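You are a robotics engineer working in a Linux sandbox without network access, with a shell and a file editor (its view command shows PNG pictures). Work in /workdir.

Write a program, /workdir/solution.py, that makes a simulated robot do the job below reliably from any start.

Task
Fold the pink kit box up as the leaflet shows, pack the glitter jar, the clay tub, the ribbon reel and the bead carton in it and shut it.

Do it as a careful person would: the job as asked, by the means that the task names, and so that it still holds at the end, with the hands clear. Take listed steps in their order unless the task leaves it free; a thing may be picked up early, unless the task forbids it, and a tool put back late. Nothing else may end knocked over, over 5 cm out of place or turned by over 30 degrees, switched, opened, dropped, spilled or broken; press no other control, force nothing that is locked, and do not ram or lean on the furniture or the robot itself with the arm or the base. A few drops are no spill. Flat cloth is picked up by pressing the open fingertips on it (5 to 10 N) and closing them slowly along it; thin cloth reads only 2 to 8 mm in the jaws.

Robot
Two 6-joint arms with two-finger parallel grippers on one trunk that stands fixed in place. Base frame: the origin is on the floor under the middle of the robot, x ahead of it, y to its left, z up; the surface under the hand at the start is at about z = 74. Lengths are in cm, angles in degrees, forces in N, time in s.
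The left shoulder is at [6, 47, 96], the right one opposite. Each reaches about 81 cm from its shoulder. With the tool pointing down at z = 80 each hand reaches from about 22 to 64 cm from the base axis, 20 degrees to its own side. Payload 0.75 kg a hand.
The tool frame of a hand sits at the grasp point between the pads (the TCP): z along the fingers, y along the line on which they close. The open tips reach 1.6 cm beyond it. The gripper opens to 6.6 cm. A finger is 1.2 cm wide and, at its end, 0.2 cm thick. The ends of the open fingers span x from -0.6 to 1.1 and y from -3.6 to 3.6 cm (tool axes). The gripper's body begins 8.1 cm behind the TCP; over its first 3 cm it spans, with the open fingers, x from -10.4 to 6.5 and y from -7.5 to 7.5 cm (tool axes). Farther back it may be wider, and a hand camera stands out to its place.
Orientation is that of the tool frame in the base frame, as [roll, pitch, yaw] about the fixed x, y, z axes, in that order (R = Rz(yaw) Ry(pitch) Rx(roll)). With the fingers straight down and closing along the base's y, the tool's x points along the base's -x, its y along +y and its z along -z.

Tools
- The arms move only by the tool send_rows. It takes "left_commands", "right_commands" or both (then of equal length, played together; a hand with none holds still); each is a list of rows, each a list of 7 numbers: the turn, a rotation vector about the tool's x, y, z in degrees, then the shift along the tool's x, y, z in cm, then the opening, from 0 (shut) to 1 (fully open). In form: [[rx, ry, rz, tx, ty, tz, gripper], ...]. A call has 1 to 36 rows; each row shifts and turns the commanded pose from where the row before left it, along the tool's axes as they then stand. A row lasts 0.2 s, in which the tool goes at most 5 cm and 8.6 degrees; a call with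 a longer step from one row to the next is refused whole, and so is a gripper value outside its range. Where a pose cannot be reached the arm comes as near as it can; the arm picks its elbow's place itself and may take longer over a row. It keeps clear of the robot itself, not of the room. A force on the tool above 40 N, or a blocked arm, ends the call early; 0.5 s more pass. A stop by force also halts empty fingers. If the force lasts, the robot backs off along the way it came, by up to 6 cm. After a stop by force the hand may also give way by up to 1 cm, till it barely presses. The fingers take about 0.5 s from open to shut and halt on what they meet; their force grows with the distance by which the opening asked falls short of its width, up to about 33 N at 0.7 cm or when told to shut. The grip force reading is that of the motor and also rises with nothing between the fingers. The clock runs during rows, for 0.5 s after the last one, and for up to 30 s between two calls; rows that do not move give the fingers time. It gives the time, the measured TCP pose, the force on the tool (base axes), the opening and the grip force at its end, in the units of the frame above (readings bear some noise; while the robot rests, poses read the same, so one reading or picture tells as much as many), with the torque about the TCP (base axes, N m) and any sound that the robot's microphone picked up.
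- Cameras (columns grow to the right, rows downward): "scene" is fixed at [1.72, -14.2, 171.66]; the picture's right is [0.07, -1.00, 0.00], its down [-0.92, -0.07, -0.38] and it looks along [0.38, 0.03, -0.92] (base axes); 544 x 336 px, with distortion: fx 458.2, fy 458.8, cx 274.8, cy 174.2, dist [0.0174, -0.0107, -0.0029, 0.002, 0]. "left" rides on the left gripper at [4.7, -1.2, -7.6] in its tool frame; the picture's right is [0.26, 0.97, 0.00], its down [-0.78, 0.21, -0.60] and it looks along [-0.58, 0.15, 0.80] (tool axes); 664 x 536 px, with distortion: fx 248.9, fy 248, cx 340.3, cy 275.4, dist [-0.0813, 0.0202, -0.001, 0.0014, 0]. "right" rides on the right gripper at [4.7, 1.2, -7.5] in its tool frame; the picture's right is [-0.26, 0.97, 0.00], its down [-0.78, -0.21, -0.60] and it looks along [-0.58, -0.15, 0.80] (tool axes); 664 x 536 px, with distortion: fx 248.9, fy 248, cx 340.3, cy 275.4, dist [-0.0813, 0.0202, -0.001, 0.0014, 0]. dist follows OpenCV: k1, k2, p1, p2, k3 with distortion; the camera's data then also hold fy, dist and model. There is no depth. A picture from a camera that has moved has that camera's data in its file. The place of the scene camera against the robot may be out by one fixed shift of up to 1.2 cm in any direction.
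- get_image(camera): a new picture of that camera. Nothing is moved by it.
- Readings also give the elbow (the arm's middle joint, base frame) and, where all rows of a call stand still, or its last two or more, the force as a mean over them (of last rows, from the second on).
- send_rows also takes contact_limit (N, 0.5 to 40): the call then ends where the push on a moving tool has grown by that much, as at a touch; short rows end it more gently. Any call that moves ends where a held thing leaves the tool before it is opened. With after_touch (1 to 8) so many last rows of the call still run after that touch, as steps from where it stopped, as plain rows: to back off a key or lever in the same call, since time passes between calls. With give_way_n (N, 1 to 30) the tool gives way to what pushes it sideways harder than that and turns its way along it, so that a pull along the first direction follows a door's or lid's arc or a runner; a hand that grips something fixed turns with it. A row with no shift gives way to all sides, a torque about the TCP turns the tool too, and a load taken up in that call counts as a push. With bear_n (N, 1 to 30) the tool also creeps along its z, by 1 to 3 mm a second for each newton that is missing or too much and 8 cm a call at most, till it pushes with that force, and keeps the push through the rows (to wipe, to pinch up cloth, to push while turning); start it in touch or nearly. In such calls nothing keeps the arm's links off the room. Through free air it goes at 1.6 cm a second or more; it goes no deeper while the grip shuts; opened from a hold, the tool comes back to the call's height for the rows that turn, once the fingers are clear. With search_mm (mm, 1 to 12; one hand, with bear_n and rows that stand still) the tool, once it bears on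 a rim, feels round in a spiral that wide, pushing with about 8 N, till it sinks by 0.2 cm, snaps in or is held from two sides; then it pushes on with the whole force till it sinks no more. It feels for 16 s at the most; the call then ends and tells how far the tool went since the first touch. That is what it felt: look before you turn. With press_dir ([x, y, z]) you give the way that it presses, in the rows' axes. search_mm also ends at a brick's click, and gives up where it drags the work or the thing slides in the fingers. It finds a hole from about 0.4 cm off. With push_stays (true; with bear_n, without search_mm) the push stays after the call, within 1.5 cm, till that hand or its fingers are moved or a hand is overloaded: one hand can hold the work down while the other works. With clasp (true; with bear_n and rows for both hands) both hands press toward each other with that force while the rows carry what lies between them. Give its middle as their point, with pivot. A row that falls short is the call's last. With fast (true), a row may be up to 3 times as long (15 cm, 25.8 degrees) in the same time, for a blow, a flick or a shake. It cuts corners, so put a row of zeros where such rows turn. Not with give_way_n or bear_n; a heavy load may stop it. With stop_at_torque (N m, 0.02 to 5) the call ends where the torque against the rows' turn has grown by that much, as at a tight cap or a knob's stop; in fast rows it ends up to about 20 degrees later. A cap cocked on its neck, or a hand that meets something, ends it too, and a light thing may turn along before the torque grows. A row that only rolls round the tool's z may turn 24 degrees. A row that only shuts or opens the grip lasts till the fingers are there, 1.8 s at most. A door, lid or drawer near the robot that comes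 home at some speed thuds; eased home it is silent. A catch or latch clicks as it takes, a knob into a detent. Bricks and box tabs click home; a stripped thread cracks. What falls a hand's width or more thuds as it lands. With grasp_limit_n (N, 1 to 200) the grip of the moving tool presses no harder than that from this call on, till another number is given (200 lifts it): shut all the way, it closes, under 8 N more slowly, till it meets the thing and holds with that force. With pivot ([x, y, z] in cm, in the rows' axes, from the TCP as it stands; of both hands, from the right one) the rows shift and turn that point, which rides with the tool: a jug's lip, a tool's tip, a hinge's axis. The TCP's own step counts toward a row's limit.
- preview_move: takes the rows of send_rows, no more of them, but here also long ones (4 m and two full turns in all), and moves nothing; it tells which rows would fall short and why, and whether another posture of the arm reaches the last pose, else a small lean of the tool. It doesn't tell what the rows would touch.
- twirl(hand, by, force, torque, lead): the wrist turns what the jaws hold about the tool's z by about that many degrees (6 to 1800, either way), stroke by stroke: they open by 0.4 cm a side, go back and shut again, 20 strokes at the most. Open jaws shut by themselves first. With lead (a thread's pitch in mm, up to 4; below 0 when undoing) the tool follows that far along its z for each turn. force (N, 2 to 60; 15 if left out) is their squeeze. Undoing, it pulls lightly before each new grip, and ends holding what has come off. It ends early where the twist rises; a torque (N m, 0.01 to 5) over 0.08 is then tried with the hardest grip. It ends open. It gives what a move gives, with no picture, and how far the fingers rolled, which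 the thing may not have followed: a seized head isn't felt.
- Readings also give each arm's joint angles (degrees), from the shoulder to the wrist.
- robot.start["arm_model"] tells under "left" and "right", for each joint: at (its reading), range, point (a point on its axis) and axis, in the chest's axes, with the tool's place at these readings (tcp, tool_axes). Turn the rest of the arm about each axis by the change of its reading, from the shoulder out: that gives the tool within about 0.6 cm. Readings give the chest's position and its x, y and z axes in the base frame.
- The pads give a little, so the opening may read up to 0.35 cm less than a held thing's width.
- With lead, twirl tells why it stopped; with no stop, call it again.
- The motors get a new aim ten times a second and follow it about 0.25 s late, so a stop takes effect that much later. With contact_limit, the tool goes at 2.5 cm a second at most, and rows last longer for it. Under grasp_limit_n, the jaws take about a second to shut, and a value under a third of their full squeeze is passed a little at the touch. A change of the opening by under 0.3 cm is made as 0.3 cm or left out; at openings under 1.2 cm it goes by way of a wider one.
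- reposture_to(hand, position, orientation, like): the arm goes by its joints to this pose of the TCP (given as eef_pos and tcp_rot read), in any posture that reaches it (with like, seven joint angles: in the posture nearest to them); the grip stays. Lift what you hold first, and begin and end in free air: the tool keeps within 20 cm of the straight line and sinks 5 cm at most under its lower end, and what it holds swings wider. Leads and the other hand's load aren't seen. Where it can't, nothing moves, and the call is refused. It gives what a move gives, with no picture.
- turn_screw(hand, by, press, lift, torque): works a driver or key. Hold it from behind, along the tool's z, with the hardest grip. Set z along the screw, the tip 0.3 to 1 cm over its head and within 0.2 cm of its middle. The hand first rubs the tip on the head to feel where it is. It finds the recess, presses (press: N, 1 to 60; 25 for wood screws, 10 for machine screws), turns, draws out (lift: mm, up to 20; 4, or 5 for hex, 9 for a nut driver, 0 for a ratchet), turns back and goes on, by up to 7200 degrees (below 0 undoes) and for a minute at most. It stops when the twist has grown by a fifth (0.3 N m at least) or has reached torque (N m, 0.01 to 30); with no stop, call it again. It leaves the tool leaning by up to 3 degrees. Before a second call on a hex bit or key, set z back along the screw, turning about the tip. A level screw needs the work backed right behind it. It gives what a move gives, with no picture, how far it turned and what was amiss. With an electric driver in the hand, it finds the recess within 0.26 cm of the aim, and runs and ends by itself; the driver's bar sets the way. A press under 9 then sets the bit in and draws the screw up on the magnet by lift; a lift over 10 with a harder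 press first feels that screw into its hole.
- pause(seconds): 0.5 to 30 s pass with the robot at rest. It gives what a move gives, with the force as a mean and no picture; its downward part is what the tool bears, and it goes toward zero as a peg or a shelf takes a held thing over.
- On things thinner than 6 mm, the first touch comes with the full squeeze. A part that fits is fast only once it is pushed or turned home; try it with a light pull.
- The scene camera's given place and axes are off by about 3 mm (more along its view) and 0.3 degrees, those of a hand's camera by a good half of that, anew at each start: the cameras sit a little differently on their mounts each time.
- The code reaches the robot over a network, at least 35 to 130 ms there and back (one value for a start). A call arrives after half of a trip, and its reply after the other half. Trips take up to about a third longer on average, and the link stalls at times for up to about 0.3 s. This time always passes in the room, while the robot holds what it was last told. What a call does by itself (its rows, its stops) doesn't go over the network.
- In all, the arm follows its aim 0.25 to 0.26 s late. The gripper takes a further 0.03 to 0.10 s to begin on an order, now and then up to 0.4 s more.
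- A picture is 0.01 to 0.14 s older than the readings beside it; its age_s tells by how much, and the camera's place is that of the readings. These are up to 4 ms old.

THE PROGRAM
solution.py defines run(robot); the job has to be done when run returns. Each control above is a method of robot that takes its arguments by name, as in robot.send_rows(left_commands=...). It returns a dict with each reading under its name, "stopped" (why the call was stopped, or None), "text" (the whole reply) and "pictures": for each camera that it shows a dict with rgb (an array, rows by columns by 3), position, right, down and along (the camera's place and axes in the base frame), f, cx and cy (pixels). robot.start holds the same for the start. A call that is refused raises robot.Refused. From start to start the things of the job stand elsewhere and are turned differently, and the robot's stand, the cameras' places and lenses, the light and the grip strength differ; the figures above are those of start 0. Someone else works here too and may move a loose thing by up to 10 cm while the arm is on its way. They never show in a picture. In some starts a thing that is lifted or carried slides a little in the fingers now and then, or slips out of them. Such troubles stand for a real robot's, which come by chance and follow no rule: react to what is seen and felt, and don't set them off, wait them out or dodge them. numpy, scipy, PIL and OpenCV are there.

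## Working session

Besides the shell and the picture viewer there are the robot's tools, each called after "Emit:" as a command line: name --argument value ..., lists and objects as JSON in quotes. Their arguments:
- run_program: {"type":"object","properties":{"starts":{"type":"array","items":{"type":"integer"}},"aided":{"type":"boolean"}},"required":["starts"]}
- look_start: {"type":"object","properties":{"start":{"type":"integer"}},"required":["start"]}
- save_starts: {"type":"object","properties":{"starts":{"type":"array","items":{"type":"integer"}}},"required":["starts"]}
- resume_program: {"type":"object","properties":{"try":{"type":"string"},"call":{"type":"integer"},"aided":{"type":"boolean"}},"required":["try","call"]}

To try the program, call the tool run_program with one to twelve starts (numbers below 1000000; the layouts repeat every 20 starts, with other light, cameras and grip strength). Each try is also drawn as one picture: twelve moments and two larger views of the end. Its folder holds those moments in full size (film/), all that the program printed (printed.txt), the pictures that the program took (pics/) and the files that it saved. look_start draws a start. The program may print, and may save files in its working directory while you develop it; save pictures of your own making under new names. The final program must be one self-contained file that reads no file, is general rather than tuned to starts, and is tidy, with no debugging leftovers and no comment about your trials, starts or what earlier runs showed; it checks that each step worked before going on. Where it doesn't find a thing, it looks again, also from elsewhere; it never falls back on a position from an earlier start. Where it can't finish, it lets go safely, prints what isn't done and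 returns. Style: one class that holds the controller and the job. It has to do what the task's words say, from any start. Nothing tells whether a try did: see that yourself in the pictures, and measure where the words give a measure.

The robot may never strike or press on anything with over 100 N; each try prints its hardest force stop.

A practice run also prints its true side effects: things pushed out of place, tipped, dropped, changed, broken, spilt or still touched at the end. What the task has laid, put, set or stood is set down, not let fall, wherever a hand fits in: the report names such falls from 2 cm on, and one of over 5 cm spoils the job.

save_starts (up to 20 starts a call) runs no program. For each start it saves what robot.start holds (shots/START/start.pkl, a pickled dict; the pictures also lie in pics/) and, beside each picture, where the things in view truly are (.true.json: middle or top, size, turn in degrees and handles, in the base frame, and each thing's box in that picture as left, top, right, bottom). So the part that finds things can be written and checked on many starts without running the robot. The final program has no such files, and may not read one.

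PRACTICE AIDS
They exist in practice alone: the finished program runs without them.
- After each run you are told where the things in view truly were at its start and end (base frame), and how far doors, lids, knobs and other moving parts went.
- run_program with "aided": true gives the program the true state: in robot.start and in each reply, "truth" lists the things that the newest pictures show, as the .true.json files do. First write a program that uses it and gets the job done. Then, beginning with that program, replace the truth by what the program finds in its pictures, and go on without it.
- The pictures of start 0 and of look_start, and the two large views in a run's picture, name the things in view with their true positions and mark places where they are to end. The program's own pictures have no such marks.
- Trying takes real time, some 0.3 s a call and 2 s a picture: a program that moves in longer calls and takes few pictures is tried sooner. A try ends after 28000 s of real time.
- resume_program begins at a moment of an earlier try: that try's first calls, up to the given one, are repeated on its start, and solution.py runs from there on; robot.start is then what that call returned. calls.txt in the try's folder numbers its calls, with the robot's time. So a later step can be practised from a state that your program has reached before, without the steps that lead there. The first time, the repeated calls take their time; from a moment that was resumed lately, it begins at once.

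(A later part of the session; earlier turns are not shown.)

```bash
cd /workdir; sed -n 340,660p new/d_steps.py; cat new/e_run.py
```

```text
            rise = [behind(first, 1.5, 6, 0), behind(first, 1.5, 0, 0)] + [behind(wall) for wall in np.linspace(first, 90, 8)]
            rise += [on(92, bend, 25 - bend / 3, 1.5 + bend / 30, -5 * cs(bend)) for bend in range(15, 76, 15)] + [on(86, 68, 0, 4)]
        else:
            corner = vec(7.65, 0) + 4.51 * cs(first)
            rise = [at(corner + (-3.2, up), 25, 5.0) for up in (6, 1.4)] + [on(86, min(bent, 100) - 10, 25, up=0.2)]
        return rise, [on(np.interp(bend, [135, 180], [85, 90]), bend, 0, None, (np.interp(bend, [120, 150], [4, 0]), -5 * cs(bend)[1]))
                      for bend in range(90, 181, 15)]

    def roll_front(self):
        """With the base pinned, roll the front wall over the ears, squeeze it and press its tabs home."""
        def plan():
            option = self.choose("left", lambda o: sum(self.roll_path(*o), []), list(product((0, 10, 20, 30), (1, -1))))
            rise, descent = self.roll_path(*option)
            tips = [self.spot("base", 0, y, HALF) for y in (-2, -4, -6)]
            return rise, descent, self.plan_pin("right", tips, 10, rise[-3::2] + descent[::3], things=self.standing())

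        rise, descent, pin = self.arrange(plan, (31, -14, 0))
        self.park("left")
        self.approach("right", pin)
        self.approach("left", [stop[:3] for stop in rise[:2]])
        self.angle["front"] = 50.0
        self.play({"left": rise[2:]}, step=1, swing=4)
        self.work_through("left", descent, step=1, swing=4)
        self.clamp("left", 12, 0.6, 1.3)
        self.move("left", descent[-1][0] - 0.4 * UP, push=-15 * UP, step=0.1)
        self.wait(3)
        self.leave_hold("left")
        self.unpin("right")

    def standing(self):
        """Points on the board, the goods and those parts of the box that stand up."""
        card = np.vstack([self.card(), self.card(edges=True)])
        return np.vstack([self.obstacles, card[card[:, 2] > TABLE + 2.5]])

    def raise_front(self):
        self.repeat("raise the front wall", lambda: self.angle["front"] > 14,
                    lambda _: self.hoist("front", [(0, 9.3), (-4, 9.3)], 50, (31, -14, 0)), {"front": (0, 45)}, 4)
        self.repeat("lock the front wall", self.locked, lambda _: self.roll_front(), {"front": (0, 96), "top": (0, 96), "inner": (0, 102)}, 4,
                    [dict(front=89, top=82, inner=98), dict(front=52, top=52, inner=60), dict(front=52, top=45, inner=0)])

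    # ---------------------------------------------------------------- the lid, its wings and its flap

    def lid_grip(self, panel, x, y, flip, opening, angles, slant=0, out=0):
        """The right hand's pose on the faces of a part of the lid, from the lid's far end."""
        rot, _ = self.frame(panel, angles)
        grip = tool_axes(turn(rot[:, 2] * slant) @ rot[:, 1], rot[:, 2] * flip)
        return self.spot(panel, x, y, 0, angles) - grip[:, 2] * (TIP + out), grip, opening

    def bend_lid(self, make, options, usual, seconds, back):
        """While the left hand holds the box, clamp a part of the lid, bend it, keep it bent, ease it back and leave it."""
        def plan():
            hold = self.best_path("left", lambda o: [self.front_hold(*o)], HOLDS)
            return hold[0], self.choose("right", make, options, hold)

        hold, option = self.arrange(plan, usual)
        path = make(option)
        self.take_hold("left", hold, 12)
        self.approach("right", path[:2])
        self.clamp("right", 30, 0.08, 0.6)
        self.play({"right": path[3:]})
        self.wait(seconds)
        self.play({"right": back(option)})
        self.leave_hold("left")

    def raise_back(self):
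        """Tip the box forward till its lid is off the table, take the lid by its flap and bend the back wall upright."""
        def tipped(angle, pose):
            place, edge = self.where(), self.spot("base", 0, 7.8, -HALF)
            self.axes = self.axes @ turn([-angle, 0, 0])
            self.origin = edge + self.axes @ vec(0, -7.8, HALF)
            result = pose()
            self.put(place)
            return result

        def flap(flip, wall, opening, out=0):
            return self.lid_grip("flap", 0, -27.3, flip, opening, dict(back=wall, lid=min(12, 0.4 * wall) * (opening == 0)), out=out)

        def make(flip):
            first = self.angle["back"] - 2
            return [tipped(18, lambda: flap(flip, first, 5.0, out)) for out in (4.7, 0)] + [
                tipped(18 - 3 * k, lambda: flap(flip, first + (30 - first) * k / 6, 0.0)) for k in range(1, 7)] + [
                flap(flip, wall, 0.0) for wall in range(40, 91, 10)]

        def plan():
            holds = self.best_path("left", lambda o: [tipped(angle, lambda: self.front_hold(*o)) for angle in range(0, 19, 3)], HOLDS)
            return holds, self.choose("right", make, (1, -1), holds[:1])

        def act(_):
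            holds, flip = self.arrange(plan, (35, -8, 0))
            path = make(flip)
            self.park("right")
            self.take_hold("left", holds[0])
            self.travel("right", path[0][0] + 2 * UP, *path[0][1:])
            self.play({"left": holds[1:]}, step=1, swing=3)
            self.play({"right": path[:2]}, free=True)
            self.clamp("right", 30, 0.08, 0.6)
            for hold, stop in zip(holds[-2::-1], path[2:8]):
                self.play({"left": [hold], "right": [stop]}, step=3, swing=8)
            self.move("left", push=-12 * UP)
            self.play({"right": path[8:]}, swing=6)
            self.wait(10)
            self.play({"right": path[-2:8:-1]})
            self.play({"right": [flap(flip, 46, 4.0), flap(flip, 46, 4.0, 5)]})
            self.leave_hold("left")
            self.angle["back"] = 42.0

        self.repeat("raise the back wall", lambda: self.angle["back"] > 30, act, {"back": (0, 60), "lid": (0, 24)}, 4)

    def fold_wing(self, panel):
        sign = 1 if panel[-1] == "+" else -1

        def at(option, angle, opening, out=0):
            return self.lid_grip(panel, sign * 10.8, -23.2, option[1], opening, {panel: angle}, sign * option[0], out)

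        def make(option):
            first = self.angle[panel]
            return [at(option, first, 5.0, 4), at(option, first, 5.0)] + [at(option, angle, 0.0) for angle in np.linspace(first, 157, 9)]

        def act(_):
            self.bend_lid(make, list(product((33,), (1, -1))), (35, -6, -26 * sign), 6,
                          lambda o: [at(o, angle, 0.0) for angle in (130, 110, 90)] + [at(o, 90, 1.6), at(o, 90, 1.6, 5)])
            self.angle[panel] = 87.0

        self.repeat("fold a wing in", lambda: self.angle[panel] > 80, act, {panel: (0, 102), "back": (24, 60)}, 5)

    def fold_flap(self):
        """The flap is left well short of square, so that it presses on the front wall and keeps the lid shut."""
        def at(flip, angle, wall, opening, out=0):
            return self.lid_grip("flap", 0, -27.8, flip, opening, dict(flap=angle, back=wall), out=out)

        def make(flip):
            first, wall = self.angle["flap"], self.angle["back"]
            return [at(flip, first, wall, 5.0, 4.7), at(flip, first, wall, 5.0)] + [
                at(flip, first + s * (105 - first), wall + min(1, 1.3 * s) * (22 - wall), 0.0) for s in np.linspace(0, 1, 9)]

        def back(flip):
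            wall = self.angle["back"]
            return [at(flip, 89, 30, 0.0), at(flip, 74, 38, 0.0), at(flip, 60, wall, 0.0), at(flip, 60, wall, 2.5), at(flip, 60, wall, 2.5, 4.7)]

        def act(_):
            self.bend_lid(make, (1, -1), (35, -6, 0), 5, back)
            self.angle["flap"] = 58.0

        self.repeat("fold the flap", lambda: self.angle["flap"] > 46, act, {"flap": (0, 90), "back": (24, 60)}, 4)

    # ---------------------------------------------------------------- packing

    def in_box(self, name):
        """Where one of the goods stands, in the box's axes."""
        return ((self.goods[name][0] - self.origin) @ self.axes)[:2]

    def packed(self, name):
        """Whether one of the goods is in the box, out of the way of the wings and the flap."""
        (x, y), radius = self.in_box(name), GOODS[name][0] / 2
        return abs(x) + radius < 7.9 and -8 < y - radius and y + radius < 5.6

    def slot_for(self, name):
        """The free spot in the box that is nearest to the one meant for this thing."""
        radius = GOODS[name][0] / 2
        spots = np.array(list(product(np.arange(-3.4, 3.5, 0.2), np.arange(radius - 6.4, 5.0 - radius, 0.2))))
        merit = -np.linalg.norm(spots - SLOTS[name], axis=1)
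        for other in GOODS:
            if other != name and abs(self.in_box(other)).max() < 8:
                apart = np.linalg.norm((spots - self.in_box(other)) * (0.8, 1), axis=1) - radius - GOODS[other][0] / 2
                merit += 20 * np.minimum(apart - 0.6, 0)
        return self.spot("base", *spots[merit.argmax()], HALF)

    def plan_carry(self, name):
        """Stops of the left hand: over a thing, round it, over it again, over its slot and down in it."""
        (foot, yaw), slot, (length, width, *_) = self.goods[name], self.slot_for(name), GOODS[name]
        x, _, z = self.axes.T
        swivels = (0, 30, -30, 60, -60, 90) if length == width else sorted((yaw - self.where()[2] + k) % 360 - 180 for k in (90, 270, 0, 180))

        def make(option):
            lean, swivel, flip = option
            down = turn(-x * lean) @ tool_axes(-z, x * flip)
            up = turn(UP * swivel) @ down
            pick, place = (point + UP * (0.5 + 1.1 * cs(lean)[1] + TIP * cs(lean)[0]) for point in (foot, slot))
            high = TABLE + 5.6 - foot[2]
            return [(pick + 5 * UP, up, SPAN), (pick, up, SPAN), (pick + high * UP, up, width),
                    (place + (high + foot[2] - slot[2]) * UP, down, width), (place, down, width + 1)]

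        card, others = self.card(edges=True), [other for other in GOODS if other != name and not self.packed(other)]
        things = np.vstack([self.things_around(others), card[card[:, 2] > TABLE + 5.5]])
        things = things[things[:, 2] > BOARD + 0.1]
        return self.best_path("left", make, product((0, 10, 20, 30), [s for s in swivels if abs(s) < 136], (1, -1)), things=things)

    def carry(self, name):
        """Take one of the goods, where a last look shows it, and set it down in the box."""
        length, width, _, _, _, force = GOODS[name]
        self.park("right")
        for _ in range(3):
            path = self.plan_carry(name)
            self.travel("left", *path[0])
            before, found = self.goods[name], self.spot_good(self.snap("left"), name)
            if found is None:
                raise Unfinished(f"the {name} is gone")
            self.goods[name] = found
            if np.linalg.norm(found[0] - before[0]) < 0.5:
                break
        path = self.plan_carry(name)
        self.move("left", *path[0], free=True)
        self.move("left", *path[1], step=0.5, contact_limit=12)
        self.clamp("left", force, width - 0.6, length + 0.5)
        try:
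            self.move("left", path[2][0], step=1)
            self.move("left", *path[3][:2], step=2.5)
            self.move("left", path[4][0] + 0.8 * UP, step=0.5, contact_limit=12)
        finally:
            self.set_down(path[4][0][2])

    def set_down(self, height):
        """Lower what the left hand holds till it stands, and leave it there."""
        with suppress(Unfinished):
            self.move("left", vec(*self.aim["left"][0][:2], height - 0.15), step=0.3, contact_limit=10)
        self.move("left", opening=min(SPAN, self.width("left") + 1.0))
        self.shift("left", -6 * self.aim["left"][1][:, 2])

    def pack(self):
        trouble = "they do not stay in it"
        for attempt in range(12):
            self.find_goods()
            waiting = [name for name in GOODS if not self.packed(name)]
            if not waiting:
                return
            try:
                self.arrange(lambda: [self.plan_carry(name) for name in waiting], (32, -5, 18))
                self.carry(waiting[0])
            except Unfinished as reason:
                trouble = reason
                self.let_go("left")
            self.survey()
        raise Unfinished(f"could not pack the goods: {trouble}")

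    # ---------------------------------------------------------------- shutting

    def shut(self):
        return self.angle["back"] > 78 and self.angle["back"] + self.angle["lid"] > 173

    def push_path(self, flip):
        """The right hand's way as it pushes the lid over from behind; at the end its lower finger backs the box."""
        x, y, z = self.axes.T
        wall, lid = self.angle["back"], min(self.angle["lid"], 50)

        def at(wall, lid, off=0.0, force=0, backing=False):
            total = wall + lid
            tip = self.spot("lid", 2, -12.14 - np.interp(total, [110, 147], [10, 5.1]), -0.25 - off, dict(back=wall, lid=lid))
            across = turn(-x * np.interp(total, [45, 90, 110, 147], [12, 20, 32, 65])) @ z
            width = np.interp(total, [110, 147], [0, 6.5])
            if backing:
                across = tip - self.spot("base", 2, -7.9, 3.3)
                across, width = unit(across), min(SPAN, np.linalg.norm(across))
            rot = tool_axes(np.cross(across, x), across * flip)
            return tip - across * width / 2 - rot[:, 2] * TIP, rot, width, -force * UP

        pos, rot, width, _ = at(wall, lid, 2)
        return [(pos - 5 * y, rot, width), (pos, rot, width)] + [at(angle, lid) for angle in np.linspace(wall, 90, 5)] + [
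            at(90, angle, force=3) for angle in np.linspace(lid, 57, 5)[1:]] + [at(90, 57, force=3, backing=True)]

    def tuck_path(self, flip):
        """The left hand's way as it pinches the lid's front corner to bend the flap, lowers it into the box and presses the lid home."""
        _, y, z = self.axes.T
        first = self.angle["flap"]

        def corner(lid, flap, past=0.0, reach=2.2, back=0.0, extra=0.0):
            angles = dict(back=90, lid=lid)
            _, inward, down = self.frame("lid", angles)[0].T
            (cosine, sine), point = cs(flap / 2), self.spot("lid", -2, -26.4, 0, angles)
            rot = tool_axes(down * cosine + inward * sine, (down * sine - inward * cosine) * flip)
            return point + rot[:, 2] * (reach * sine - back - TIP) + inward * past, rot, 2 * (reach * cosine + HALF * sine) + extra

        def press(height, lean, width, force=0):
            rot = tool_axes(-z * cs(lean)[0] - y * cs(lean)[1], (y * cs(lean)[0] - z * cs(lean)[1]) * flip)
            return self.spot("base", -2, 4.0, height) + rot @ vec(0, flip * width / 2, -TIP), rot, width, -force * UP

        return [corner(57, first, 0, 2.4, 4.5, 1), corner(59, first, 0, 2.4, 0, 0.3)] + [corner(*stop) for stop in (
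            (61, first + 10, 0.6), (63, max(85, first + 12), 1.0), (65, 100, 1.2), (67, 110, 1.2), (72, 110, 1.2), (76, 110, 1.2),
            (80, 108, 1.0))] + [press(6.7, 15, 5), press(4.6, 0, 5.5, 8)]

    def shut_lid(self):
        """The right hand pushes the lid over while the left steadies the box; then the left tucks the flap in."""
        def steady(lean, flip):
            x, y, z = self.axes.T
            rot = turn(-x * lean) @ tool_axes(-z, x * flip)
            pos = self.spot("base", 0, 7.6, 4.65) - turn(-x * lean) @ y * 0.6 - rot[:, 2] * TIP
            return [(pos + 4 * z, rot, 0.0), (pos + 0.5 * z, rot, 0.0), (pos, rot, 0.0, -14 * z)]

        def plan():
            push = self.best_path("right", self.push_path, (1, -1))
            return push, self.best_path("left", lambda o: steady(*o), product((40,), (1, -1)), push[-1:]), self.choose("left", self.tuck_path, (1, -1), push[-1:])

        def act(_):
            push, pin, flip = self.arrange(plan, (34, -7, 6))
            y = self.axes[:, 1]
            self.park("right")
            self.approach("left", pin)
            self.approach("right", push[:2])
            self.play({"right": push[2:7]})
            self.play({"right": push[7:]}, step=1)
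            self.angle.update(back=90.0, lid=57.0)
            self.shift("left", 0.8 * UP + y)
            self.shift("left", 3 * UP + 4 * y)
            tuck = self.tuck_path(flip)
            self.travel("left", *tuck[0])
            self.move("left", grasp_limit_n=25)
            self.work_through("left", tuck[1:], step=0.7)
            self.wait(8)
            self.shift("left", 6 * UP + 3 * y)
            self.shift("right", 2 * UP - y)
            self.shift("right", 6 * UP)
            self.angle.update(back=88.0, lid=93.0, flap=85.0)

        self.repeat("shut the lid", self.shut, act, {"back": (30, 96), "lid": (0, 102), "flap": (45, 99)}, 5,
                    [dict(back=54, lid=45, flap=68), dict(back=45, lid=10, flap=60)])

    def work(self):
        for panel in ("side+", "side-"):
            self.raise_side(panel)
        for panel in ("back ear-", "back ear+", "front ear+", "front ear-"):
            self.fold_ear(panel)
        self.raise_front()
        self.raise_back()
        for panel in ("wing+", "wing-"):
            self.fold_wing(panel)
        self.fold_flap()
        self.pack()
        self.shut_lid()


def run(robot):
    job = Job(robot)
    job.calibrate()
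    job.work()
```

```bash
cd /workdir; cat new/z_dev.py; cat brief.py; cat e.py
```

```text
import pickle, os, copy, glob, time, traceback
np.set_printoptions(precision=2,suppress=True,linewidth=200)
LOG=open('log.txt','w',buffering=1)
def say(*a): print(*a,file=LOG)
NAMES={'left side':'side+','right side':'side-','left front ear':'front ear+','right front ear':'front ear-','left back ear':'back ear+','right back ear':'back ear-','front wall':'front','wall top':'top','inner wall':'inner','back wall':'back','lid':'lid','left lid wing':'wing+','right lid wing':'wing-','lid flap':'flap'}
SHORT={'side+':'S+','side-':'S-','front ear+':'F+','front ear-':'F-','back ear+':'B+','back ear-':'B-','front':'FW','top':'WT','inner':'IW','back':'BW','lid':'LID','wing+':'W+','wing-':'W-','flap':'FL'}
STIFF=[]; TRIES={}
class Proxy:
    def __init__(s,robot): s.r=robot; s.start=robot.start; s.Refused=robot.Refused; s.n=0; s.T={}; s.fresh=set(); s.job=None; s.shown={}; s.see(robot.start)
    def see(s,r):
        if 'truth' not in r: return
        s.fresh=set()
        for t in r['truth']:
            n=t['name'].replace('pink kit box ',''); n=NAMES.get(n,n); s.T[n]=t; s.fresh.add(n)
    def box(s):
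        b=s.T.get('pink kit box'); return vec(*b['centre'][:2],(b['yaw']+360)%360-180) if b else np.zeros(3)
    def changes(s):
        now={SHORT[n]:round(t['now']) for n,t in s.T.items() if 'now' in t}; now['box']=tuple(np.round(s.box(),1).tolist()); now['tilt']=s.T.get('pink kit box',{}).get('tilt',0)
        for n in GOODS:
            if n in s.T: now[n.split()[1]]=tuple(s.T[n]['centre'])+(s.T[n]['tilt'],)
        out=[f'{k}={v}'.replace(' ','') for k,v in now.items() if v!=s.shown.get(k,0 if k in SHORT.values() or k=='tilt' else None)]; s.shown=now; return ' '.join(out)
    def send_rows(s,**k):
        r=s.r.send_rows(**k); s.n+=1; s.see(r); s.last=[h for h in HANDS if h+'_commands' in k]; return r
    def pause(s,**k):
        r=s.r.pause(**k); s.n+=1; s.see(r); say(f'#{s.n} pause',s.changes()); return r
    def get_image(s,**k):
        r=s.r.get_image(**k); s.n+=1; s.see(r); return r
class Dev(Job):
    def __init__(s,robot):
        s.states={}; s.looks=[]; super().__init__(robot)
    fine=()
    def play(s,paths,**k):
        f=sys._getframe(1)
        while f.f_code.co_name in('move','shift','play','work_through','learn'): f=f.f_back
        m=max(len(p) for p in paths.values())
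        if f.f_code.co_name in s.fine and m>1:
            for i in range(m): s.play({h:p[i:i+1] for h,p in paths.items() if i<len(p)},**k)
            return
        n=s.robot.n
        try: super().play(paths,**k)
        except Unfinished as e: say('!!',e); raise
        finally:
          L=s.reading; f=sys._getframe(1)
          while f.f_code.co_name in('move','shift','play','work_through','learn'): f=f.f_back
          extra=[l for l in L['text'].split('\n') if 'heard' in l]
          for h in [h for h in HANDS if h in paths or s.push[h].any() and f.f_code.co_name in s.fine] if s.robot.n>n else []:
            p,R=s.pose(h); a=s.aim[h]
            if not L['stopped']: J=s.forward(h,s.motor[h],True)[2]; STIFF.append((h,s.inverse(h,*s.command[h],s.motor[h])[0]-s.motor[h],np.degrees(J[:3]).T@L[h+'_contact_force']/100+J[3:].T@L[h+'_ft_torque'],s.push[h],s.motor[h],s.robot.n))
            say(f'#{s.robot.n} {f.f_code.co_name}',h[0],np.round(p,1),'e',p-a[0],np.round(turn_of(R@a[1].T),1),'F',np.round(L[h+'_contact_force']).astype(int),'w',L[h+'_width'],L[h+'_finger_force'],*extra,'|',s.robot.changes())
    def snap(s,c):
        r=s.robot.get_image(camera=c); p=r['pictures'][c]; s.pics.append((s.robot.n,c,{k:v for k,v in p.items() if k!='rgb'},{k:v for k,v in s.reading.items() if k not in('pictures','truth')})); return s.view_of(c,p)
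    pics=[]
    def state(s): return copy.deepcopy({k:v for k,v in s.__dict__.items() if k not in('robot','reading','states','looks','fine')})
    def look(s,loose=None,guesses=(),hands=HANDS):
        st=s.state(); s.pics=[]; t=time.process_time(); ok=super().look(loose,guesses,hands); P=s.robot; s.looks.append((P.n,st,(loose,guesses,hands),s.pics,copy.deepcopy(P.T),set(P.fresh))); s.pics=[]
        tr=lambda n:(f"/{P.T[n]['now']:.0f}"+'?'*(n not in P.fresh)) if n in P.T else ''
        say(f'#{P.n} LOOK','' if ok else 'BAD','%d %.2f'%s.match,np.round(s.where(),1),'err',np.round(s.where()-P.box(),1),*[f'{SHORT[n]}={a:.0f}{tr(n)}' for n,a in s.angle.items() if n in(loose or {}) or n in P.T and abs(a-P.T[n]['now'])>4],'t=%.0f'%s.reading['clock'],'cpu %.0f'%(time.process_time()-t))
        return ok
    def survey(s,*a,**k):
        super().survey(*a,**k); s.keep()
    def keep(s): s.states[s.robot.n]=s.state(),{k:v for k,v in s.robot.__dict__.items() if k in('n','T','shown')},mark(s.reading)
    def place_for(s,plan,usual):
        t=time.process_time(); p=super().place_for(plan,usual)
        t=time.process_time()-t
        if p is not None or t>5 or s.slack<.5:
            here=s.where(); s.put(here if p is None else p); s.why=[]
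            try: plan()
            except Unfinished: pass
            say('PLACE',plan.__qualname__.split('.')[1],p,'clear %.1f'%s.clearance(),*s.why,'%.0fs'%t); s.put(here); s.why=None
        return p
    why=None
    def choose(s,h,make,options,others=(),things=None):
        if s.why is None: return super().choose(h,make,options,others,things)
        try: o=super().choose(h,make,options,others,things)
        except Unfinished: s.why.append(h[0]+':none'); raise
        st=make(o); H=[hull(*x[:3]) for x in st]; P=np.vstack(H)
        T=dict(ease=s.ease(h,st,s.posture(h,*st[0][:2]))/3,stand=np.maximum(P[:,0]-STAND[0],P[:,2]-STAND[1]).min()-1.2,leaf=((P-s.leaflet[0])@s.leaflet[1]).min(),goods=min(gap(s.obstacles if things is None else things,*x[:3]) for x in st)-.3,all=s.room(st,others,things)+.01)
        k=min(T,key=T.get); s.why.append(f'{h[0]}:{o} {k} {T[k]:.1f}'.replace(', ',',')); return o
    def repeat(s,task,done,act,loose,tries,guesses=()):
        return super().repeat(task,done,act,loose,min(tries,TRIES.get(task,99)),guesses)
    def let_go(s,h):
        if h=='left': say('TROUBLE',repr(sys.exc_info()[1]))
        super().let_go(h)
    def adjust(s,v):
        m=super().adjust(v); say('CAL',len(v),np.round(m,1)); return m
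    def calibrate(s):
        super().calibrate(); P=s.robot
        say('CAL',s.offset,'leaflet',s.leaflet[0],'board',s.board.mean(0),P.T.get('kit goods board',{}).get('centre'),*[np.round(f[:2]-P.T[n]['centre'][:2],1) for n,(f,y) in s.goods.items() if n in P.T])
import sys
def mark(r): return np.r_[r['clock']/10,r['left_eef_pos'],r['right_eef_pos']]
def exp(c): c.work()
def run(robot):
    P=Proxy(robot)
    FROM=robot.start['clock']>1
    if FROM:
        m=mark(robot.start); A=[(np.abs(x[2]-m).sum(),f,n,x) for f in sorted(glob.glob('/workdir/runs/*/states.pkl'))[-40:] for n,x in pickle.load(open(f,'rb')).items() if len(x)>2]
        d,f,n,(st,ps,_)=min(A,key=lambda a:a[0]); say('FROM',f.split('/')[-2],n,round(d,2))
        c=Dev.__new__(Dev); c.__dict__.update(st); P.__dict__.update(ps); c.robot=P; c.states={}; c.looks=[]; c.reading=robot.start
        if 'left_width' in robot.start: c.take(robot.start)
    else: c=Dev(P)
    try:
        if not FROM: c.calibrate()
        exp(c); say('DONE')
    except Unfinished as e: say('UNFINISHED',e)
    except Exception: say('CRASH',traceback.format_exc())
    finally: pickle.dump(c.states,open('states.pkl','wb')); pickle.dump(c.looks,open('looks.pkl','wb')); pickle.dump(STIFF,open('stiff.pkl','wb'))
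import sys,re
out=[]
for l in open(sys.argv[1]):
    l=l.rstrip()
    if ' LOOK' in l:
        m=re.match(r'#(\d+) LOOK (BAD)? (\d+) (\S+) \[(.*?)\] err \[(.*?)\] ?(.*?) ?t=',l); e=[float(x) for x in m[6].split()]
        x=(' BAD' if m[2] else '')+(f' {m[3]},{m[4]}' if float(m[4])<.7 else '')+(f' err{e}' if max(abs(e[0]),abs(e[1]),abs(e[2])/3)>.5 and abs(e[0])<20 else '')+(' '+re.sub(r'[FB][+-]=-?0\/-\d+\?? ?|W[+-]=-?[01]\/-?[01]\?? ?','',m[7]).strip() if m[7] else '')
        out.append(f'#{m[1]}{x};')
    elif l.startswith('PLACE'): out.append('P'+re.sub(r'\s+',' ',l[l.index(' ',6):].split('clear')[0]).strip().replace('[ ','[').replace('. ',' '))
    elif l.startswith('TROUBLE'): out.append('\n  !'+l[19:130])
    elif l.startswith(('CAL','!!')): pass
    elif not l.startswith('#'): out.append('\n'+l[:200])
    elif 'heard' in l: out.append(l.split()[0]+' '+l[l.index('heard')+7:].split('|')[0].strip())
print(' '.join(out))
TRIES['lock the front wall']=1
Dev.fine=('roll_front',)
```

```bash
cd /workdir; W=230 ./lg 046 'roll_front|TROUBLE|#(305|345|343|383) LOOK'; grep -n "def \|^    #" ex.py | head -60
```

```text
== 046_start3
#345 LOOK  618 0.79 [ 37.  -14.8  -2.9] err [-0.5  0.1  0.1] FW=25/24? t=765 cpu 1
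#351 roll_front l [37.2  3.3 77.4] e [0.08 0.21 0.12] [ 0.3 -0.3  0.1] F [-1  3  3] w 1.49 0.0 | 
#351 roll_front r [ 36.9 -19.6  75.8] e [-0.11 -0.01 -0.15] [-0.8 -1.2  2. ] F [-4 -2 12] w 0.0 22.7 | 
#352 roll_front l [37.2  3.1 77.8] e [ 0.07  0.68 -0.82] [ 1.2 -0.1  0. ] F [ 1  1 -3] w 1.49 0.0 | FW=25
#352 roll_front r [ 36.9 -19.6  75.8] e [-0.1  -0.01 -0.15] [-0.8 -1.2  2. ] F [-3 -2 13] w 0.0 22.5 | 
#353 roll_front l [37.3  2.2 79.1] e [ 0.22  0.82 -0.75] [ 1.6 -0.2  0.1] F [-2  6  0] w 1.43 0.1 | FW=33 WT=2 IW=1 box=(37.6,-14.9,-3.0)
#353 roll_front r [ 36.9 -19.6  75.8] e [-0.08 -0.04 -0.17] [-0.8 -1.2  1.9] F [-3 -3 13] w 0.0 22.3 | 
#354 roll_front l [37.4  1.1 80.5] e [ 0.39  0.79 -0.46] [1.  0.  0.2] F [-1  7  2] w 1.43 0.0 | FW=41 WT=6 IW=5 box=(37.7,-15.0,-3.0)
#354 roll_front r [ 37.  -19.7  75.8] e [-0.01 -0.1  -0.14] [-0.8 -1.3  1.8] F [-2 -3 15] w 0.0 22.7 | 
#355 roll_front l [37.3 -0.6 81.8] e [0.4  0.38 0.01] [ 0.2 -0.5 -0.1] F [-3  8  4] w 1.46 0.1 | FW=52 WT=7 IW=6
#355 roll_front r [ 37.  -19.7  75.8] e [-0.01 -0.1  -0.14] [-0.8 -1.3  1.8] F [-3 -4 14] w 0.0 22.4 | 
#356 roll_front l [37.2 -2.1 82.5] e [0.37 0.34 0.11] [ 0.2 -0.4  0.1] F [-2  7  4] w 1.49 0.0 | FW=61 WT=9 IW=8
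#356 roll_front r [ 37.  -19.7  75.8] e [ 0.   -0.1  -0.14] [-0.8 -1.3  1.8] F [-3 -3 13] w 0.0 22.9 | 
#357 roll_front l [37.1 -3.6 82.8] e [ 0.37  0.29 -0.02] [ 0.1 -0.4  0.2] F [-2  7  3] w 1.49 0.0 | FW=71 WT=8 IW=7 F-=87 S-=85 F+=87 S+=84
#357 roll_front r [ 37.  -19.6  75.8] e [ 0.   -0.09 -0.14] [-0.8 -1.3  1.8] F [-4 -3 14] w 0.0 22.4 | 
#358 roll_front l [36.9 -5.1 82.7] e [ 0.25  0.35 -0.28] [ 0.4 -0.5  0.2] F [-2  8  3] w 1.49 0.1 | FW=83 WT=7 IW=6 F-=89 F+=88
#358 roll_front r [ 37.  -19.6  75.8] e [ 0.   -0.09 -0.14] [-0.8 -1.3  1.8] F [-3 -3 13] w 0.0 22.4 | 
#359 roll_front l [36.6 -6.2 82.8] e [-0.01  0.2  -0.49] [ 0.2  0.3 -0. ] F [-2 11  1] w 1.98 0.0 | FW=91 WT=9 IW=7 F-=90 F+=91 box=(37.7,-14.9,-3.0)
#359 roll_front r [ 37.  -19.6  75.8] e [ 0.   -0.09 -0.13] [-0.8 -1.3  1.8] F [-3 -3 14] w 0.0 22.6 | 
#360 roll_front l [36.6 -6.9 82.7] e [-0.01  0.21 -0.41] [-0.1  0.7  0.5] F [-2 11  5] w 2.48 0.0 | WT=20 IW=12 F-=104 F+=101
#360 roll_front r [ 37.  -19.7  75.8] e [ 0.01 -0.1  -0.14] [-0.8 -1.3  1.8] F [-3 -3 13] w 0.0 22.8 | 
#361 roll_front l [36.6 -7.5 82.3] e [-0.03  0.21 -0.36] [-0.3  1.   0.6] F [-2 10  6] w 2.94 0.0 | FW=92 WT=36 F-=106 S-=84 F+=103 box=(37.7,-15.0,-3.0)
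#361 roll_front r [ 37.  -19.6  75.8] e [ 0.01 -0.09 -0.14] [-0.8 -1.3  1.8] F [-3 -3 12] w 0.0 23.1 | 
#362 roll_front l [36.5 -7.9 81.5] e [-0.04  0.19 -0.53] [-0.4  1.3  0.7] F [-1  8  7] w 3.5 0.1 | FW=91 WT=58 F-=99 F+=98
#362 roll_front r [ 37.  -19.6  75.8] e [ 0.01 -0.09 -0.13] [-0.9 -1.3  1.8] F [-3 -4 13] w 0.0 22.5 | 
#363 roll_front l [36.5 -8.  81. ] e [-0.05  0.32 -0.47] [-0.3  1.7  0.9] F [-2 10  8] w 4.03 0.1 | WT=66 IW=20 F-=100 S-=85 F+=99 S+=85 box=(37.7,-14.9,-3.0)
#363 roll_front r [ 37.  -19.6  75.8] e [ 0.01 -0.09 -0.14] [-0.8 -1.3  1.8] F [-3 -3 12] w 0.0 22.0 | 
#364 roll_front l [36.5 -7.5 81.1] e [-0.04  0.21 -0.67] [0.4 0.3 0.4] F [  3 -11   1] w 4.06 0.1 | FW=85 WT=74 IW=15 F-=90 S-=86 F+=91 S+=86
#364 roll_front r [ 37.  -19.6  75.8] e [ 0.01 -0.09 -0.13] [-0.8 -1.3  1.8] F [-2 -3 13] w 0.0 22.3 | 
#365 roll_front l [36.5 -7.4 80.3] e [-0.04  0.72 -0.51] [1.  1.  1.1] F [-5  5  9] w 4.09 0.3 | FW=83 WT=92 IW=18 F-=89 S-=90 F+=89 S+=90
#365 roll_front r [ 37.  -19.6  75.8] e [ 0.02 -0.08 -0.13] [-0.9 -1.3  1.8] F [-2 -2 12] w 0.0 23.2 | 
#366 roll_front l [36.5 -7.5 79.5] e [-0.02  0.62 -0.49] [0.7 1.3 1.3] F [-1 -5  8] w 4.09 0.6 | FW=86 WT=88 IW=40
#366 roll_front r [ 37.  -19.6  75.8] e [ 0.02 -0.09 -0.14] [-0.8 -1.3  1.8] F [-2 -2 13] w 0.0 22.8 | 
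#367 roll_front l [36.6 -7.5 78.8] e [ 0.02  0.56 -0.4 ] [0.4 1.2 1.4] F [-3  1  9] w 3.63 1.3 | FW=88 WT=98 IW=44 F-=90 F+=90
#367 roll_front r [ 37.  -19.6  75.8] e [ 0.02 -0.05 -0.14] [-0.9 -1.3  1.8] F [-2 -2 11] w 0.0 22.7 | 
#368 roll_front l [36.6 -7.6 78.2] e [ 0.07  0.31 -0.39] [0.2 0.9 1.1] F [-1 -4  6] w 3.07 1.3 | WT=97 IW=55 box=(37.7,-14.8,-3.0)
#368 roll_front r [ 37.  -19.6  75.8] e [ 0.01 -0.03 -0.15] [-0.9 -1.3  1.8] F [-2 -2 11] w 0.0 22.7 | 
#369 roll_front l [36.6 -7.9 78. ] e [-0.02 -0.02 -0.09] [-0.4  0.6  0.6] F [ 2 -6  4] w 2.42 0.6 | IW=58
#369 roll_front r [ 37.  -19.5  75.8] e [ 0.    0.01 -0.14] [-0.8 -1.3  1.8] F [-2 -1 11] w 0.0 22.7 | 
#370 roll_front l [36.5 -7.9 77.9] e [-0.06 -0.23  0.25] [-0.6  0.2  0.2] F [ 1 -7  7] w 1.92 10.6 | FW=89 IW=61 box=(37.7,-14.7,-3.0)
#370 roll_front r [ 37.  -19.5  75.8] e [ 0.    0.03 -0.14] [-0.8 -1.3  1.8] F [-2 -1 10] w 0.0 23.0 | 
#371 roll_front l [36.5 -7.9 77.9] e [-0.07 -0.43  0.4 ] [-0.7 -0.   0.2] F [ 3 -9  6] w 1.8 29.0 | WT=94 IW=65
#371 roll_front r [ 37.  -19.5  75.8] e [ 0.    0.03 -0.14] [-0.8 -1.3  1.8] F [-2 -1 12] w 0.0 22.4 | 
TROUBLE Unfinished('the left hand missed its hold')
#383 LOOK  592 0.79 [ 37.  -14.7  -3.2] err [-0.5  0.2 -0.2] FW=57/51? WT=30/55 IW=53/35 t=816 cpu 13
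== 046_start4
PLACE roll_front [ 30.5 -15.5 -18. ] clear 0.7 l:(20,1) ease 1.0 r:(40,0,-30,225) goods 1.1 18s
#305 LOOK  513 0.78 [ 30.5 -15.6 -17.4] err [-0.1 -0.1 -0.4] t=708 cpu 0
#311 roll_front l [35.5  1.6 77.9] e [0.25 0.07 0.21] [ 0.5  0.2 -0. ] F [-5 10  5] w 1.43 0.1 | FW=25 box=(30.6,-15.6,-18.0)
#311 roll_front r [ 29.3 -18.5  75.6] e [-0.38  0.08 -0.26] [-0.8  0.4  1.2] F [-3 -3 16] w 0.0 3.7 | 
#312 roll_front l [35.5  1.4 78.3] e [ 0.46  0.59 -0.67] [0.9 0.6 0.6] F [-1  6 -1] w 1.43 0.0 | FW=28 box=(30.7,-15.6,-18.0)
#312 roll_front r [ 29.4 -18.5  75.7] e [-0.35  0.06 -0.24] [-0.8  0.4  1.1] F [-3 -2 15] w 0.0 3.0 | 
#313 roll_front l [35.3  0.4 79.7] e [ 0.55  0.58 -0.36] [0.8 0.4 0.8] F [-1  8  2] w 1.43 0.1 | FW=36 IW=2 WT=3
#313 roll_front r [ 29.4 -18.5  75.6] e [-0.32  0.03 -0.25] [-0.8  0.4  1.1] F [-2 -3 16] w 0.0 2.8 | 
#314 roll_front l [34.9 -0.9 81.1] e [ 0.54  0.33 -0.03] [0.3 0.1 0.7] F [-1  8  4] w 1.43 0.0 | FW=42 IW=8 WT=8
#314 roll_front r [ 29.4 -18.5  75.6] e [-0.3   0.01 -0.25] [-0.8  0.4  1. ] F [-3 -3 15] w 0.0 3.3 | 
#315 roll_front l [34.4 -2.4 82.2] e [0.39 0.05 0.34] [-0.2 -0.1  0.8] F [-1  6  0] w 1.46 0.1 | FW=54
#315 roll_front r [ 29.4 -18.5  75.7] e [-0.31  0.02 -0.24] [-0.8  0.4  1.1] F [-2 -3 15] w 0.0 2.5 | 
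#316 roll_front l [34.  -3.7 82.9] e [0.35 0.04 0.37] [-0.3 -0.   0.7] F [-1  8  3] w 1.46 0.1 | FW=64
#316 roll_front r [ 29.4 -18.5  75.7] e [-0.31  0.01 -0.24] [-0.8  0.4  1.1] F [-3 -3 15] w 0.0 2.9 | 
#317 roll_front l [33.3 -5.2 83.1] e [ 0.14 -0.06  0.24] [-0.3  0.   0.6] F [-1  6  2] w 1.48 0.0 | FW=74 IW=7 S+=85 F+=87
#317 roll_front r [ 29.4 -18.5  75.7] e [-0.31  0.02 -0.24] [-0.8  0.4  1.1] F [-2 -2 14] w 0.0 3.2 | 
#318 roll_front l [32.7 -6.6 83.1] e [-0.01 -0.07  0.14] [-0.   0.1  0.5] F [-3  6  1] w 1.46 0.1 | FW=87 IW=6 WT=7 F+=89
#318 roll_front r [ 29.4 -18.5  75.7] e [-0.31  0.02 -0.24] [-0.8  0.4  1.1] F [-2 -2 15] w 0.0 3.0 | 
#319 roll_front l [31.9 -7.8 83.3] e [-0.56 -0.39 -0.01] [-0.2  0.8  0.4] F [-1 10  2] w 1.99 0.0 | F-=96 FW=91 IW=12 WT=15 F+=95
#319 roll_front r [ 29.4 -18.5  75.7] e [-0.31  0.01 -0.24] [-0.8  0.4  1. ] F [-3 -2 16] w 0.0 3.4 | 
#320 roll_front l [31.7 -8.5 83. ] e [-0.54 -0.35 -0.07] [-0.5  1.1  0.3] F [-1 11  3] w 2.49 0.1 | F-=99 IW=13 WT=27 F+=99
#320 roll_front r [ 29.4 -18.5  75.7] e [-0.31  0.01 -0.24] [-0.8  0.4  1. ] F [-2 -2 14] w 0.0 3.4 | 
#321 roll_front l [31.5 -9.  82.6] e [-0.53 -0.31 -0.08] [-0.3  1.4  0.7] F [0 9 4] w 2.94 0.2 | F-=100 WT=41 F+=100
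#321 roll_front r [ 29.4 -18.5  75.7] e [-0.31  0.01 -0.24] [-0.8  0.4  1. ] F [-1 -2 15] w 0.0 3.2 | 
#322 roll_front l [31.4 -9.5 81.9] e [-0.53 -0.35 -0.2 ] [-0.1  1.3  0.5] F [-2  8  5] w 3.44 0.0 | WT=56
#322 roll_front r [ 29.4 -18.5  75.7] e [-0.31  0.02 -0.24] [-0.8  0.4  1. ] F [-1 -2 13] w 0.0 2.5 | 
#323 roll_front l [31.3 -9.7 81.4] e [-0.55 -0.31 -0.12] [-0.4  1.4  0.5] F [-2  8  5] w 4.0 0.3 | F-=98 WT=66 F+=98
#323 roll_front r [ 29.4 -18.5  75.7] e [-0.3   0.02 -0.24] [-0.8  0.4  1.1] F [-3 -2 13] w 0.0 3.4 | 
#324 roll_front l [31.5 -9.3 81.5] e [-0.5  -0.54 -0.33] [ 0.2 -0.1 -0.8] F [  2 -12   2] w 4.0 0.2 | S-=86 F-=93 FW=86 IW=10 WT=73 S+=86 F+=93
#324 roll_front r [ 29.4 -18.5  75.7] e [-0.31  0.02 -0.24] [-0.7  0.3  1.1] F [-2 -3 14] w 0.0 3.2 | 
#325 roll_front l [32.4 -8.9 80.4] e [ 0.52  0.3  -0.4 ] [ 0.8 -0.1  0.7] F [-6  8  6] w 4.0 0.6 | S-=90 F-=89 FW=82 IW=12 WT=92 S+=90 F+=89
#325 roll_front r [ 29.4 -18.5  75.7] e [-0.31  0.02 -0.24] [-0.7  0.3  1. ] F [ 0 -2 13] w 0.0 3.8 | 
#326 roll_front l [32.5 -8.9 80.3] e [0.57 0.24 0.3 ] [ 0.8 -0.1  0.6] F [-3  2  6] w 3.98 0.2 | WT=94
#326 roll_front r [ 29.4 -18.5  75.7] e [-0.31  0.02 -0.24] [-0.7  0.3  1. ] F [-2 -2 14] w 0.0 3.5 | 
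#327 roll_front l [32.5 -9.  80. ] e [0.56 0.07 0.74] [ 0.2 -0.5  0.8] F [-3 -3 10] w 3.58 0.2 | FW=83 IW=22 WT=90
#327 roll_front r [ 29.4 -18.5  75.6] e [-0.32  0.02 -0.25] [-0.7  0.3  1. ] F [-1 -2 13] w 0.0 3.7 | 
#328 roll_front l [32.5 -9.2 79.3] e [ 0.54 -0.26  0.73] [-0.7 -0.6  0.7] F [ 0 -2 10] w 3.11 0.6 | FW=85 IW=43 WT=85
#328 roll_front r [ 29.4 -18.5  75.6] e [-0.32  0.02 -0.25] [-0.7  0.3  1. ] F [-1 -2 14] w 0.0 3.8 | 
#329 roll_front l [32.5 -9.2 78.6] e [ 0.52 -0.27  0.5 ] [-0.7 -0.3  0.6] F [0 1 6] w 2.24 3.6 | S-=89 F-=90 FW=89 IW=55 WT=92 S+=89 F+=90
#329 roll_front r [ 29.4 -18.5  75.6] e [-0.32  0.03 -0.25] [-0.7  0.3  1.1] F [-3 -1 13] w 0.0 3.2 | 
#330 roll_front l [32.6 -9.  78.5] e [0. 0. 0.] [0. 0. 0.] F [-2  6  2] w 1.65 33.0 | S-=90 FW=90 IW=61 WT=96 S+=90
#330 roll_front r [ 29.4 -18.5  75.7] e [-0.31  0.03 -0.23] [-0.6  0.2  1.1] F [-1 -3  6] w 0.0 3.5 | 
#331 roll_front l [32.6 -8.9 78.5] e [ 0.51 -0.42  0.94] [-1.7 -0.6  0.5] F [ 4 -7  6] w 1.57 32.7 | FW=89 IW=63
#331 roll_front r [ 29.4 -18.5  75.7] e [-0.3   0.04 -0.22] [-0.6  0.2  1.1] F [-2 -2  4] w 0.0 3.8 | 
TROUBLE Unfinished('the left hand missed its hold')
#343 LOOK  482 0.77 [ 30.1 -15.7 -16.7] err [-0.  -0.   0.3] FW=56/51 WT=29/54 IW=53/33 t=755 cpu 13
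1:def cs(a): return np.cos(np.radians(a)), np.sin(np.radians(a))
3:    def look(c,tag=''):
5:    def pause(c,t):
7:    def straddle(c,panel,along,flip):
9:        def at(x,z,lean,w,ask=None,push=0):
13:    def best(c,h,make,options=(1,-1),other=None):
17:    def slide(c,h,vecs):
19:    def drag(c,x,y,yaw=0):
25:    def start_side(c,s,along,top=44,hold=3,lim=22,w=4.08,dx=0,dt=0,only=False):
29:        def out(x,z,lean,w,ask=None,push=0,inward=0):
32:        def rep(t):
54:    def fold_path(c,panel,along,flip,top,press,most=38):
69:    def fold(c,h,panel,along,top,press=16,lim=12,hold=10):
80:    def clamp_wall(c,h,panel,along,depth=2.6,lean=0):
86:    def place(c,x,y,yaw,panel='side+'):
90:    def park(c,h):
92:    def pin(c,h,tips,press=14,leans=(0,10,20,30,40),toward=(0,-30,-60),others=None):
93:        def mk(o):
101:    def unpin(c,h,up=8):
103:    def wall_grip(c,panel,along,lean,flip,depth=2.4):
107:    def hoist_path(c,panel,wall,along,top,o):
111:    def hoist(c,panel,tips,wall,along,top,hold=5,leans=(15,30),pins=(20,30,40),toward=(0,-30)):
123:    def roll_path(c,flip,tilt,lean0=25):
125:        def at(y,z,lean,w,force=(0,0),ask=None):
131:        def on(a,t,lean,w,f,r=2.8):
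139:    def roll(c,pin=True):
150:    def ear_path(c,panel,flip,top=150):
153:        def at(a,w,up=0):
157:    def fold_ear(c,panel,f,top=150,hold=10):
163:    def ears(c):
173:    def fake(c,x=None,y=None,yaw=None,**ang):
177:    def rep(c,t,h='right'): say('TRIAL',t,c.angles(),c.pose(h)[0]-c.aim[h][0],c.force(h),c.width(h),*[l for l in c.reading['text'].split('\n') if 'heard' in l])
178:    def front_grip(c,flip,tilt,z=1.7):
180:    def hold_front(c):
186:    def box_at(c,x,y,yaw,tilt=0):
189:    def lid_pose(c,panel,x,y,n,flip,w,ang,tilt=0):
192:    def shut(c,h,lim=30):
199:    def raise_lid(c,x,y,yaw):
203:        def mk(f):
213:    def fold_wing(c,s,top=115,hold=5):
221:    def fold_flap(c,top=125,hold=30,low=22):
229:    def hem_pose(c,panel,f,a,back=0,extra=0,lift=6,r=2.6,out=0,ov=0):
236:    def hem(c,panel,ov,top=165,hold=5):
244:    def shift_box(c,x,y,yaw):
246:    def roll_wing(c,s,top=150,tilt=45,hold=6):
248:        def at(f,a,w,out=0):
250:        def mk(o):
259:    def stop_front(c):
261:        def mk(o):
266:    def push_pose(c,f,b,l,off=0,force=0,drop=False):
273:    def corner(c,f,l,a,r=2.2,back=0,extra=0,ov=0):
277:    def close_lid(c,ov=1.2):
289:        def at(z,lean,w,F=0):
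```

```bash
cd /workdir; sed -n 123,149p ex.py; grep -l "click click" runs/*/log.txt runs/*/printed.txt 2>/dev/null | head; 
```

```text
    def roll_path(c,flip,tilt,lean0=25):
        X,Y,Z=c.axes.T; a0=c.angle['front']
        def at(y,z,lean,w,force=(0,0),ask=None):
            R=turn(-X*lean)@turn(-Y*tilt)@tool_axes(-Z,Y*flip)
            return c.origin+Y*y+Z*(z+.6*cs(tilt)[1])+R@vec(0,flip*w/2,-TIP),R,w if ask is None else ask,Y*force[0]+Z*force[1]
        edge=lambda a:vec(7.65+9.6*cs(a)[0]+.15*cs(a)[1],9.6*cs(a)[1]-.15*cs(a)[0])
        e=edge(a0); up=[at(e[0]+1.5,e[1]+4,lean0,1.5),at(e[0]+1.5,max(.8,e[1]-2),lean0,1.5)]
        for a in np.linspace(a0,90,8): e=edge(a); up.append(at(e[0]+.2,max(.8,e[1]-2),lean0,1.5,2*vec(-cs(a)[1],cs(a)[0])))
        def on(a,t,lean,w,f,r=2.8):
            co,si=cs(t); p=vec(7.65+4.51*cs(a)[0],4.51*cs(a)[1])+.69*vec(*cs(90+min(t,np.interp(t,[90,170],[65,90]))))+r*vec(-si,co)+.15*vec(co,si)
            if w is None: w=7.8+4.51*cs(a)[0]-p[0]+np.interp(t,[105,150],[.4,0])
            return at(p[0]+(.2 if t<90 else 0),p[1],lean,w,-f*vec(co,si) if t<=90 else (0,-f*si))
        over=[on(92,t,lean0*(1-t/75),np.interp(t,[0,75],[1.5,4.0]),5) for t in range(15,76,15)]
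        down=[on(88,68,0,4,1),on(c.FW,68,0,4,1)]+[on(np.interp(t,[135,180],[c.FW,90]),t,0,None,5) for t in range(90,181,15)]
        return up,over,down
    FW=84
    def roll(c,pin=True):
        h='left'; c.look(); far=[(vec(0,0,0),DOWN,0.)]
        o=c.best(h,lambda o:sum(c.roll_path(*o),[]),[(f,t) for t in (0,10,20) for f in (1,-1)],far)
        if pin: c.pin('right',[c.spot('base',0,y,HALF) for y in (-2,-4)],leans=(20,30,40),toward=(0,30),others=sum(c.roll_path(*o),[])[9::3],press=10)
        c.look(); up,over,down=c.roll_path(*o)
        c.travel(h,*up[0][:3]); c.move(h,*up[1],step=1.5)
        for part in [up[2:],over,down[:2]]+[[d] for d in down[2:]]:
            c.play({h:part},free=False,step=1,swing=4); say('TRIAL roll',c.angles(),c.pose(h)[0]-c.aim[h][0],c.force(h),c.width(h))
            if part[0] is down[3]: c.pic('right','over')
        c.move(h,opening=0,grasp_limit_n=200,free=False); c.pause(1); say('TRIAL squeezed',c.angles(),c.width(h),[l for l in c.reading['text'].split('\n') if 'click' in l]); c.pic('right','sq')
        c.move(h,opening=3,free=False); c.slide(h,UP*7+c.axes[:,1]*2); c.look('rolled'); c.pic('right','rolled')
```

```bash
cd /workdir; grep -rl "click" runs/*/*.txt 2>/dev/null | head -20; ls runs | tr '\n' ' '
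```

```text
runs/031_start4/log.txt
002_start0 003_start4 004_start15 004_start2 004_start4 005_start4 006_start4 007_start4 008_start4 009_start4 010_start4 011_start4 012_start4 013_start4 014_start4 015_start4 016_start4 017_start4 018_start4 019_start4 020_start4 021_start4 022_start4 023_start4 024_start4 025_start4 026_start4 027_start4 028_start4 029_start4 030_start4 031_start4 032_start4 033_start4 034_start4 035_start4 036_start4 037_start4 038_start4 039_start4 040_start4 041_start4 042_start4 043_start4 044_start0 044_start12 044_start4 045_start4 045_start7 046_start3 046_start4 
```

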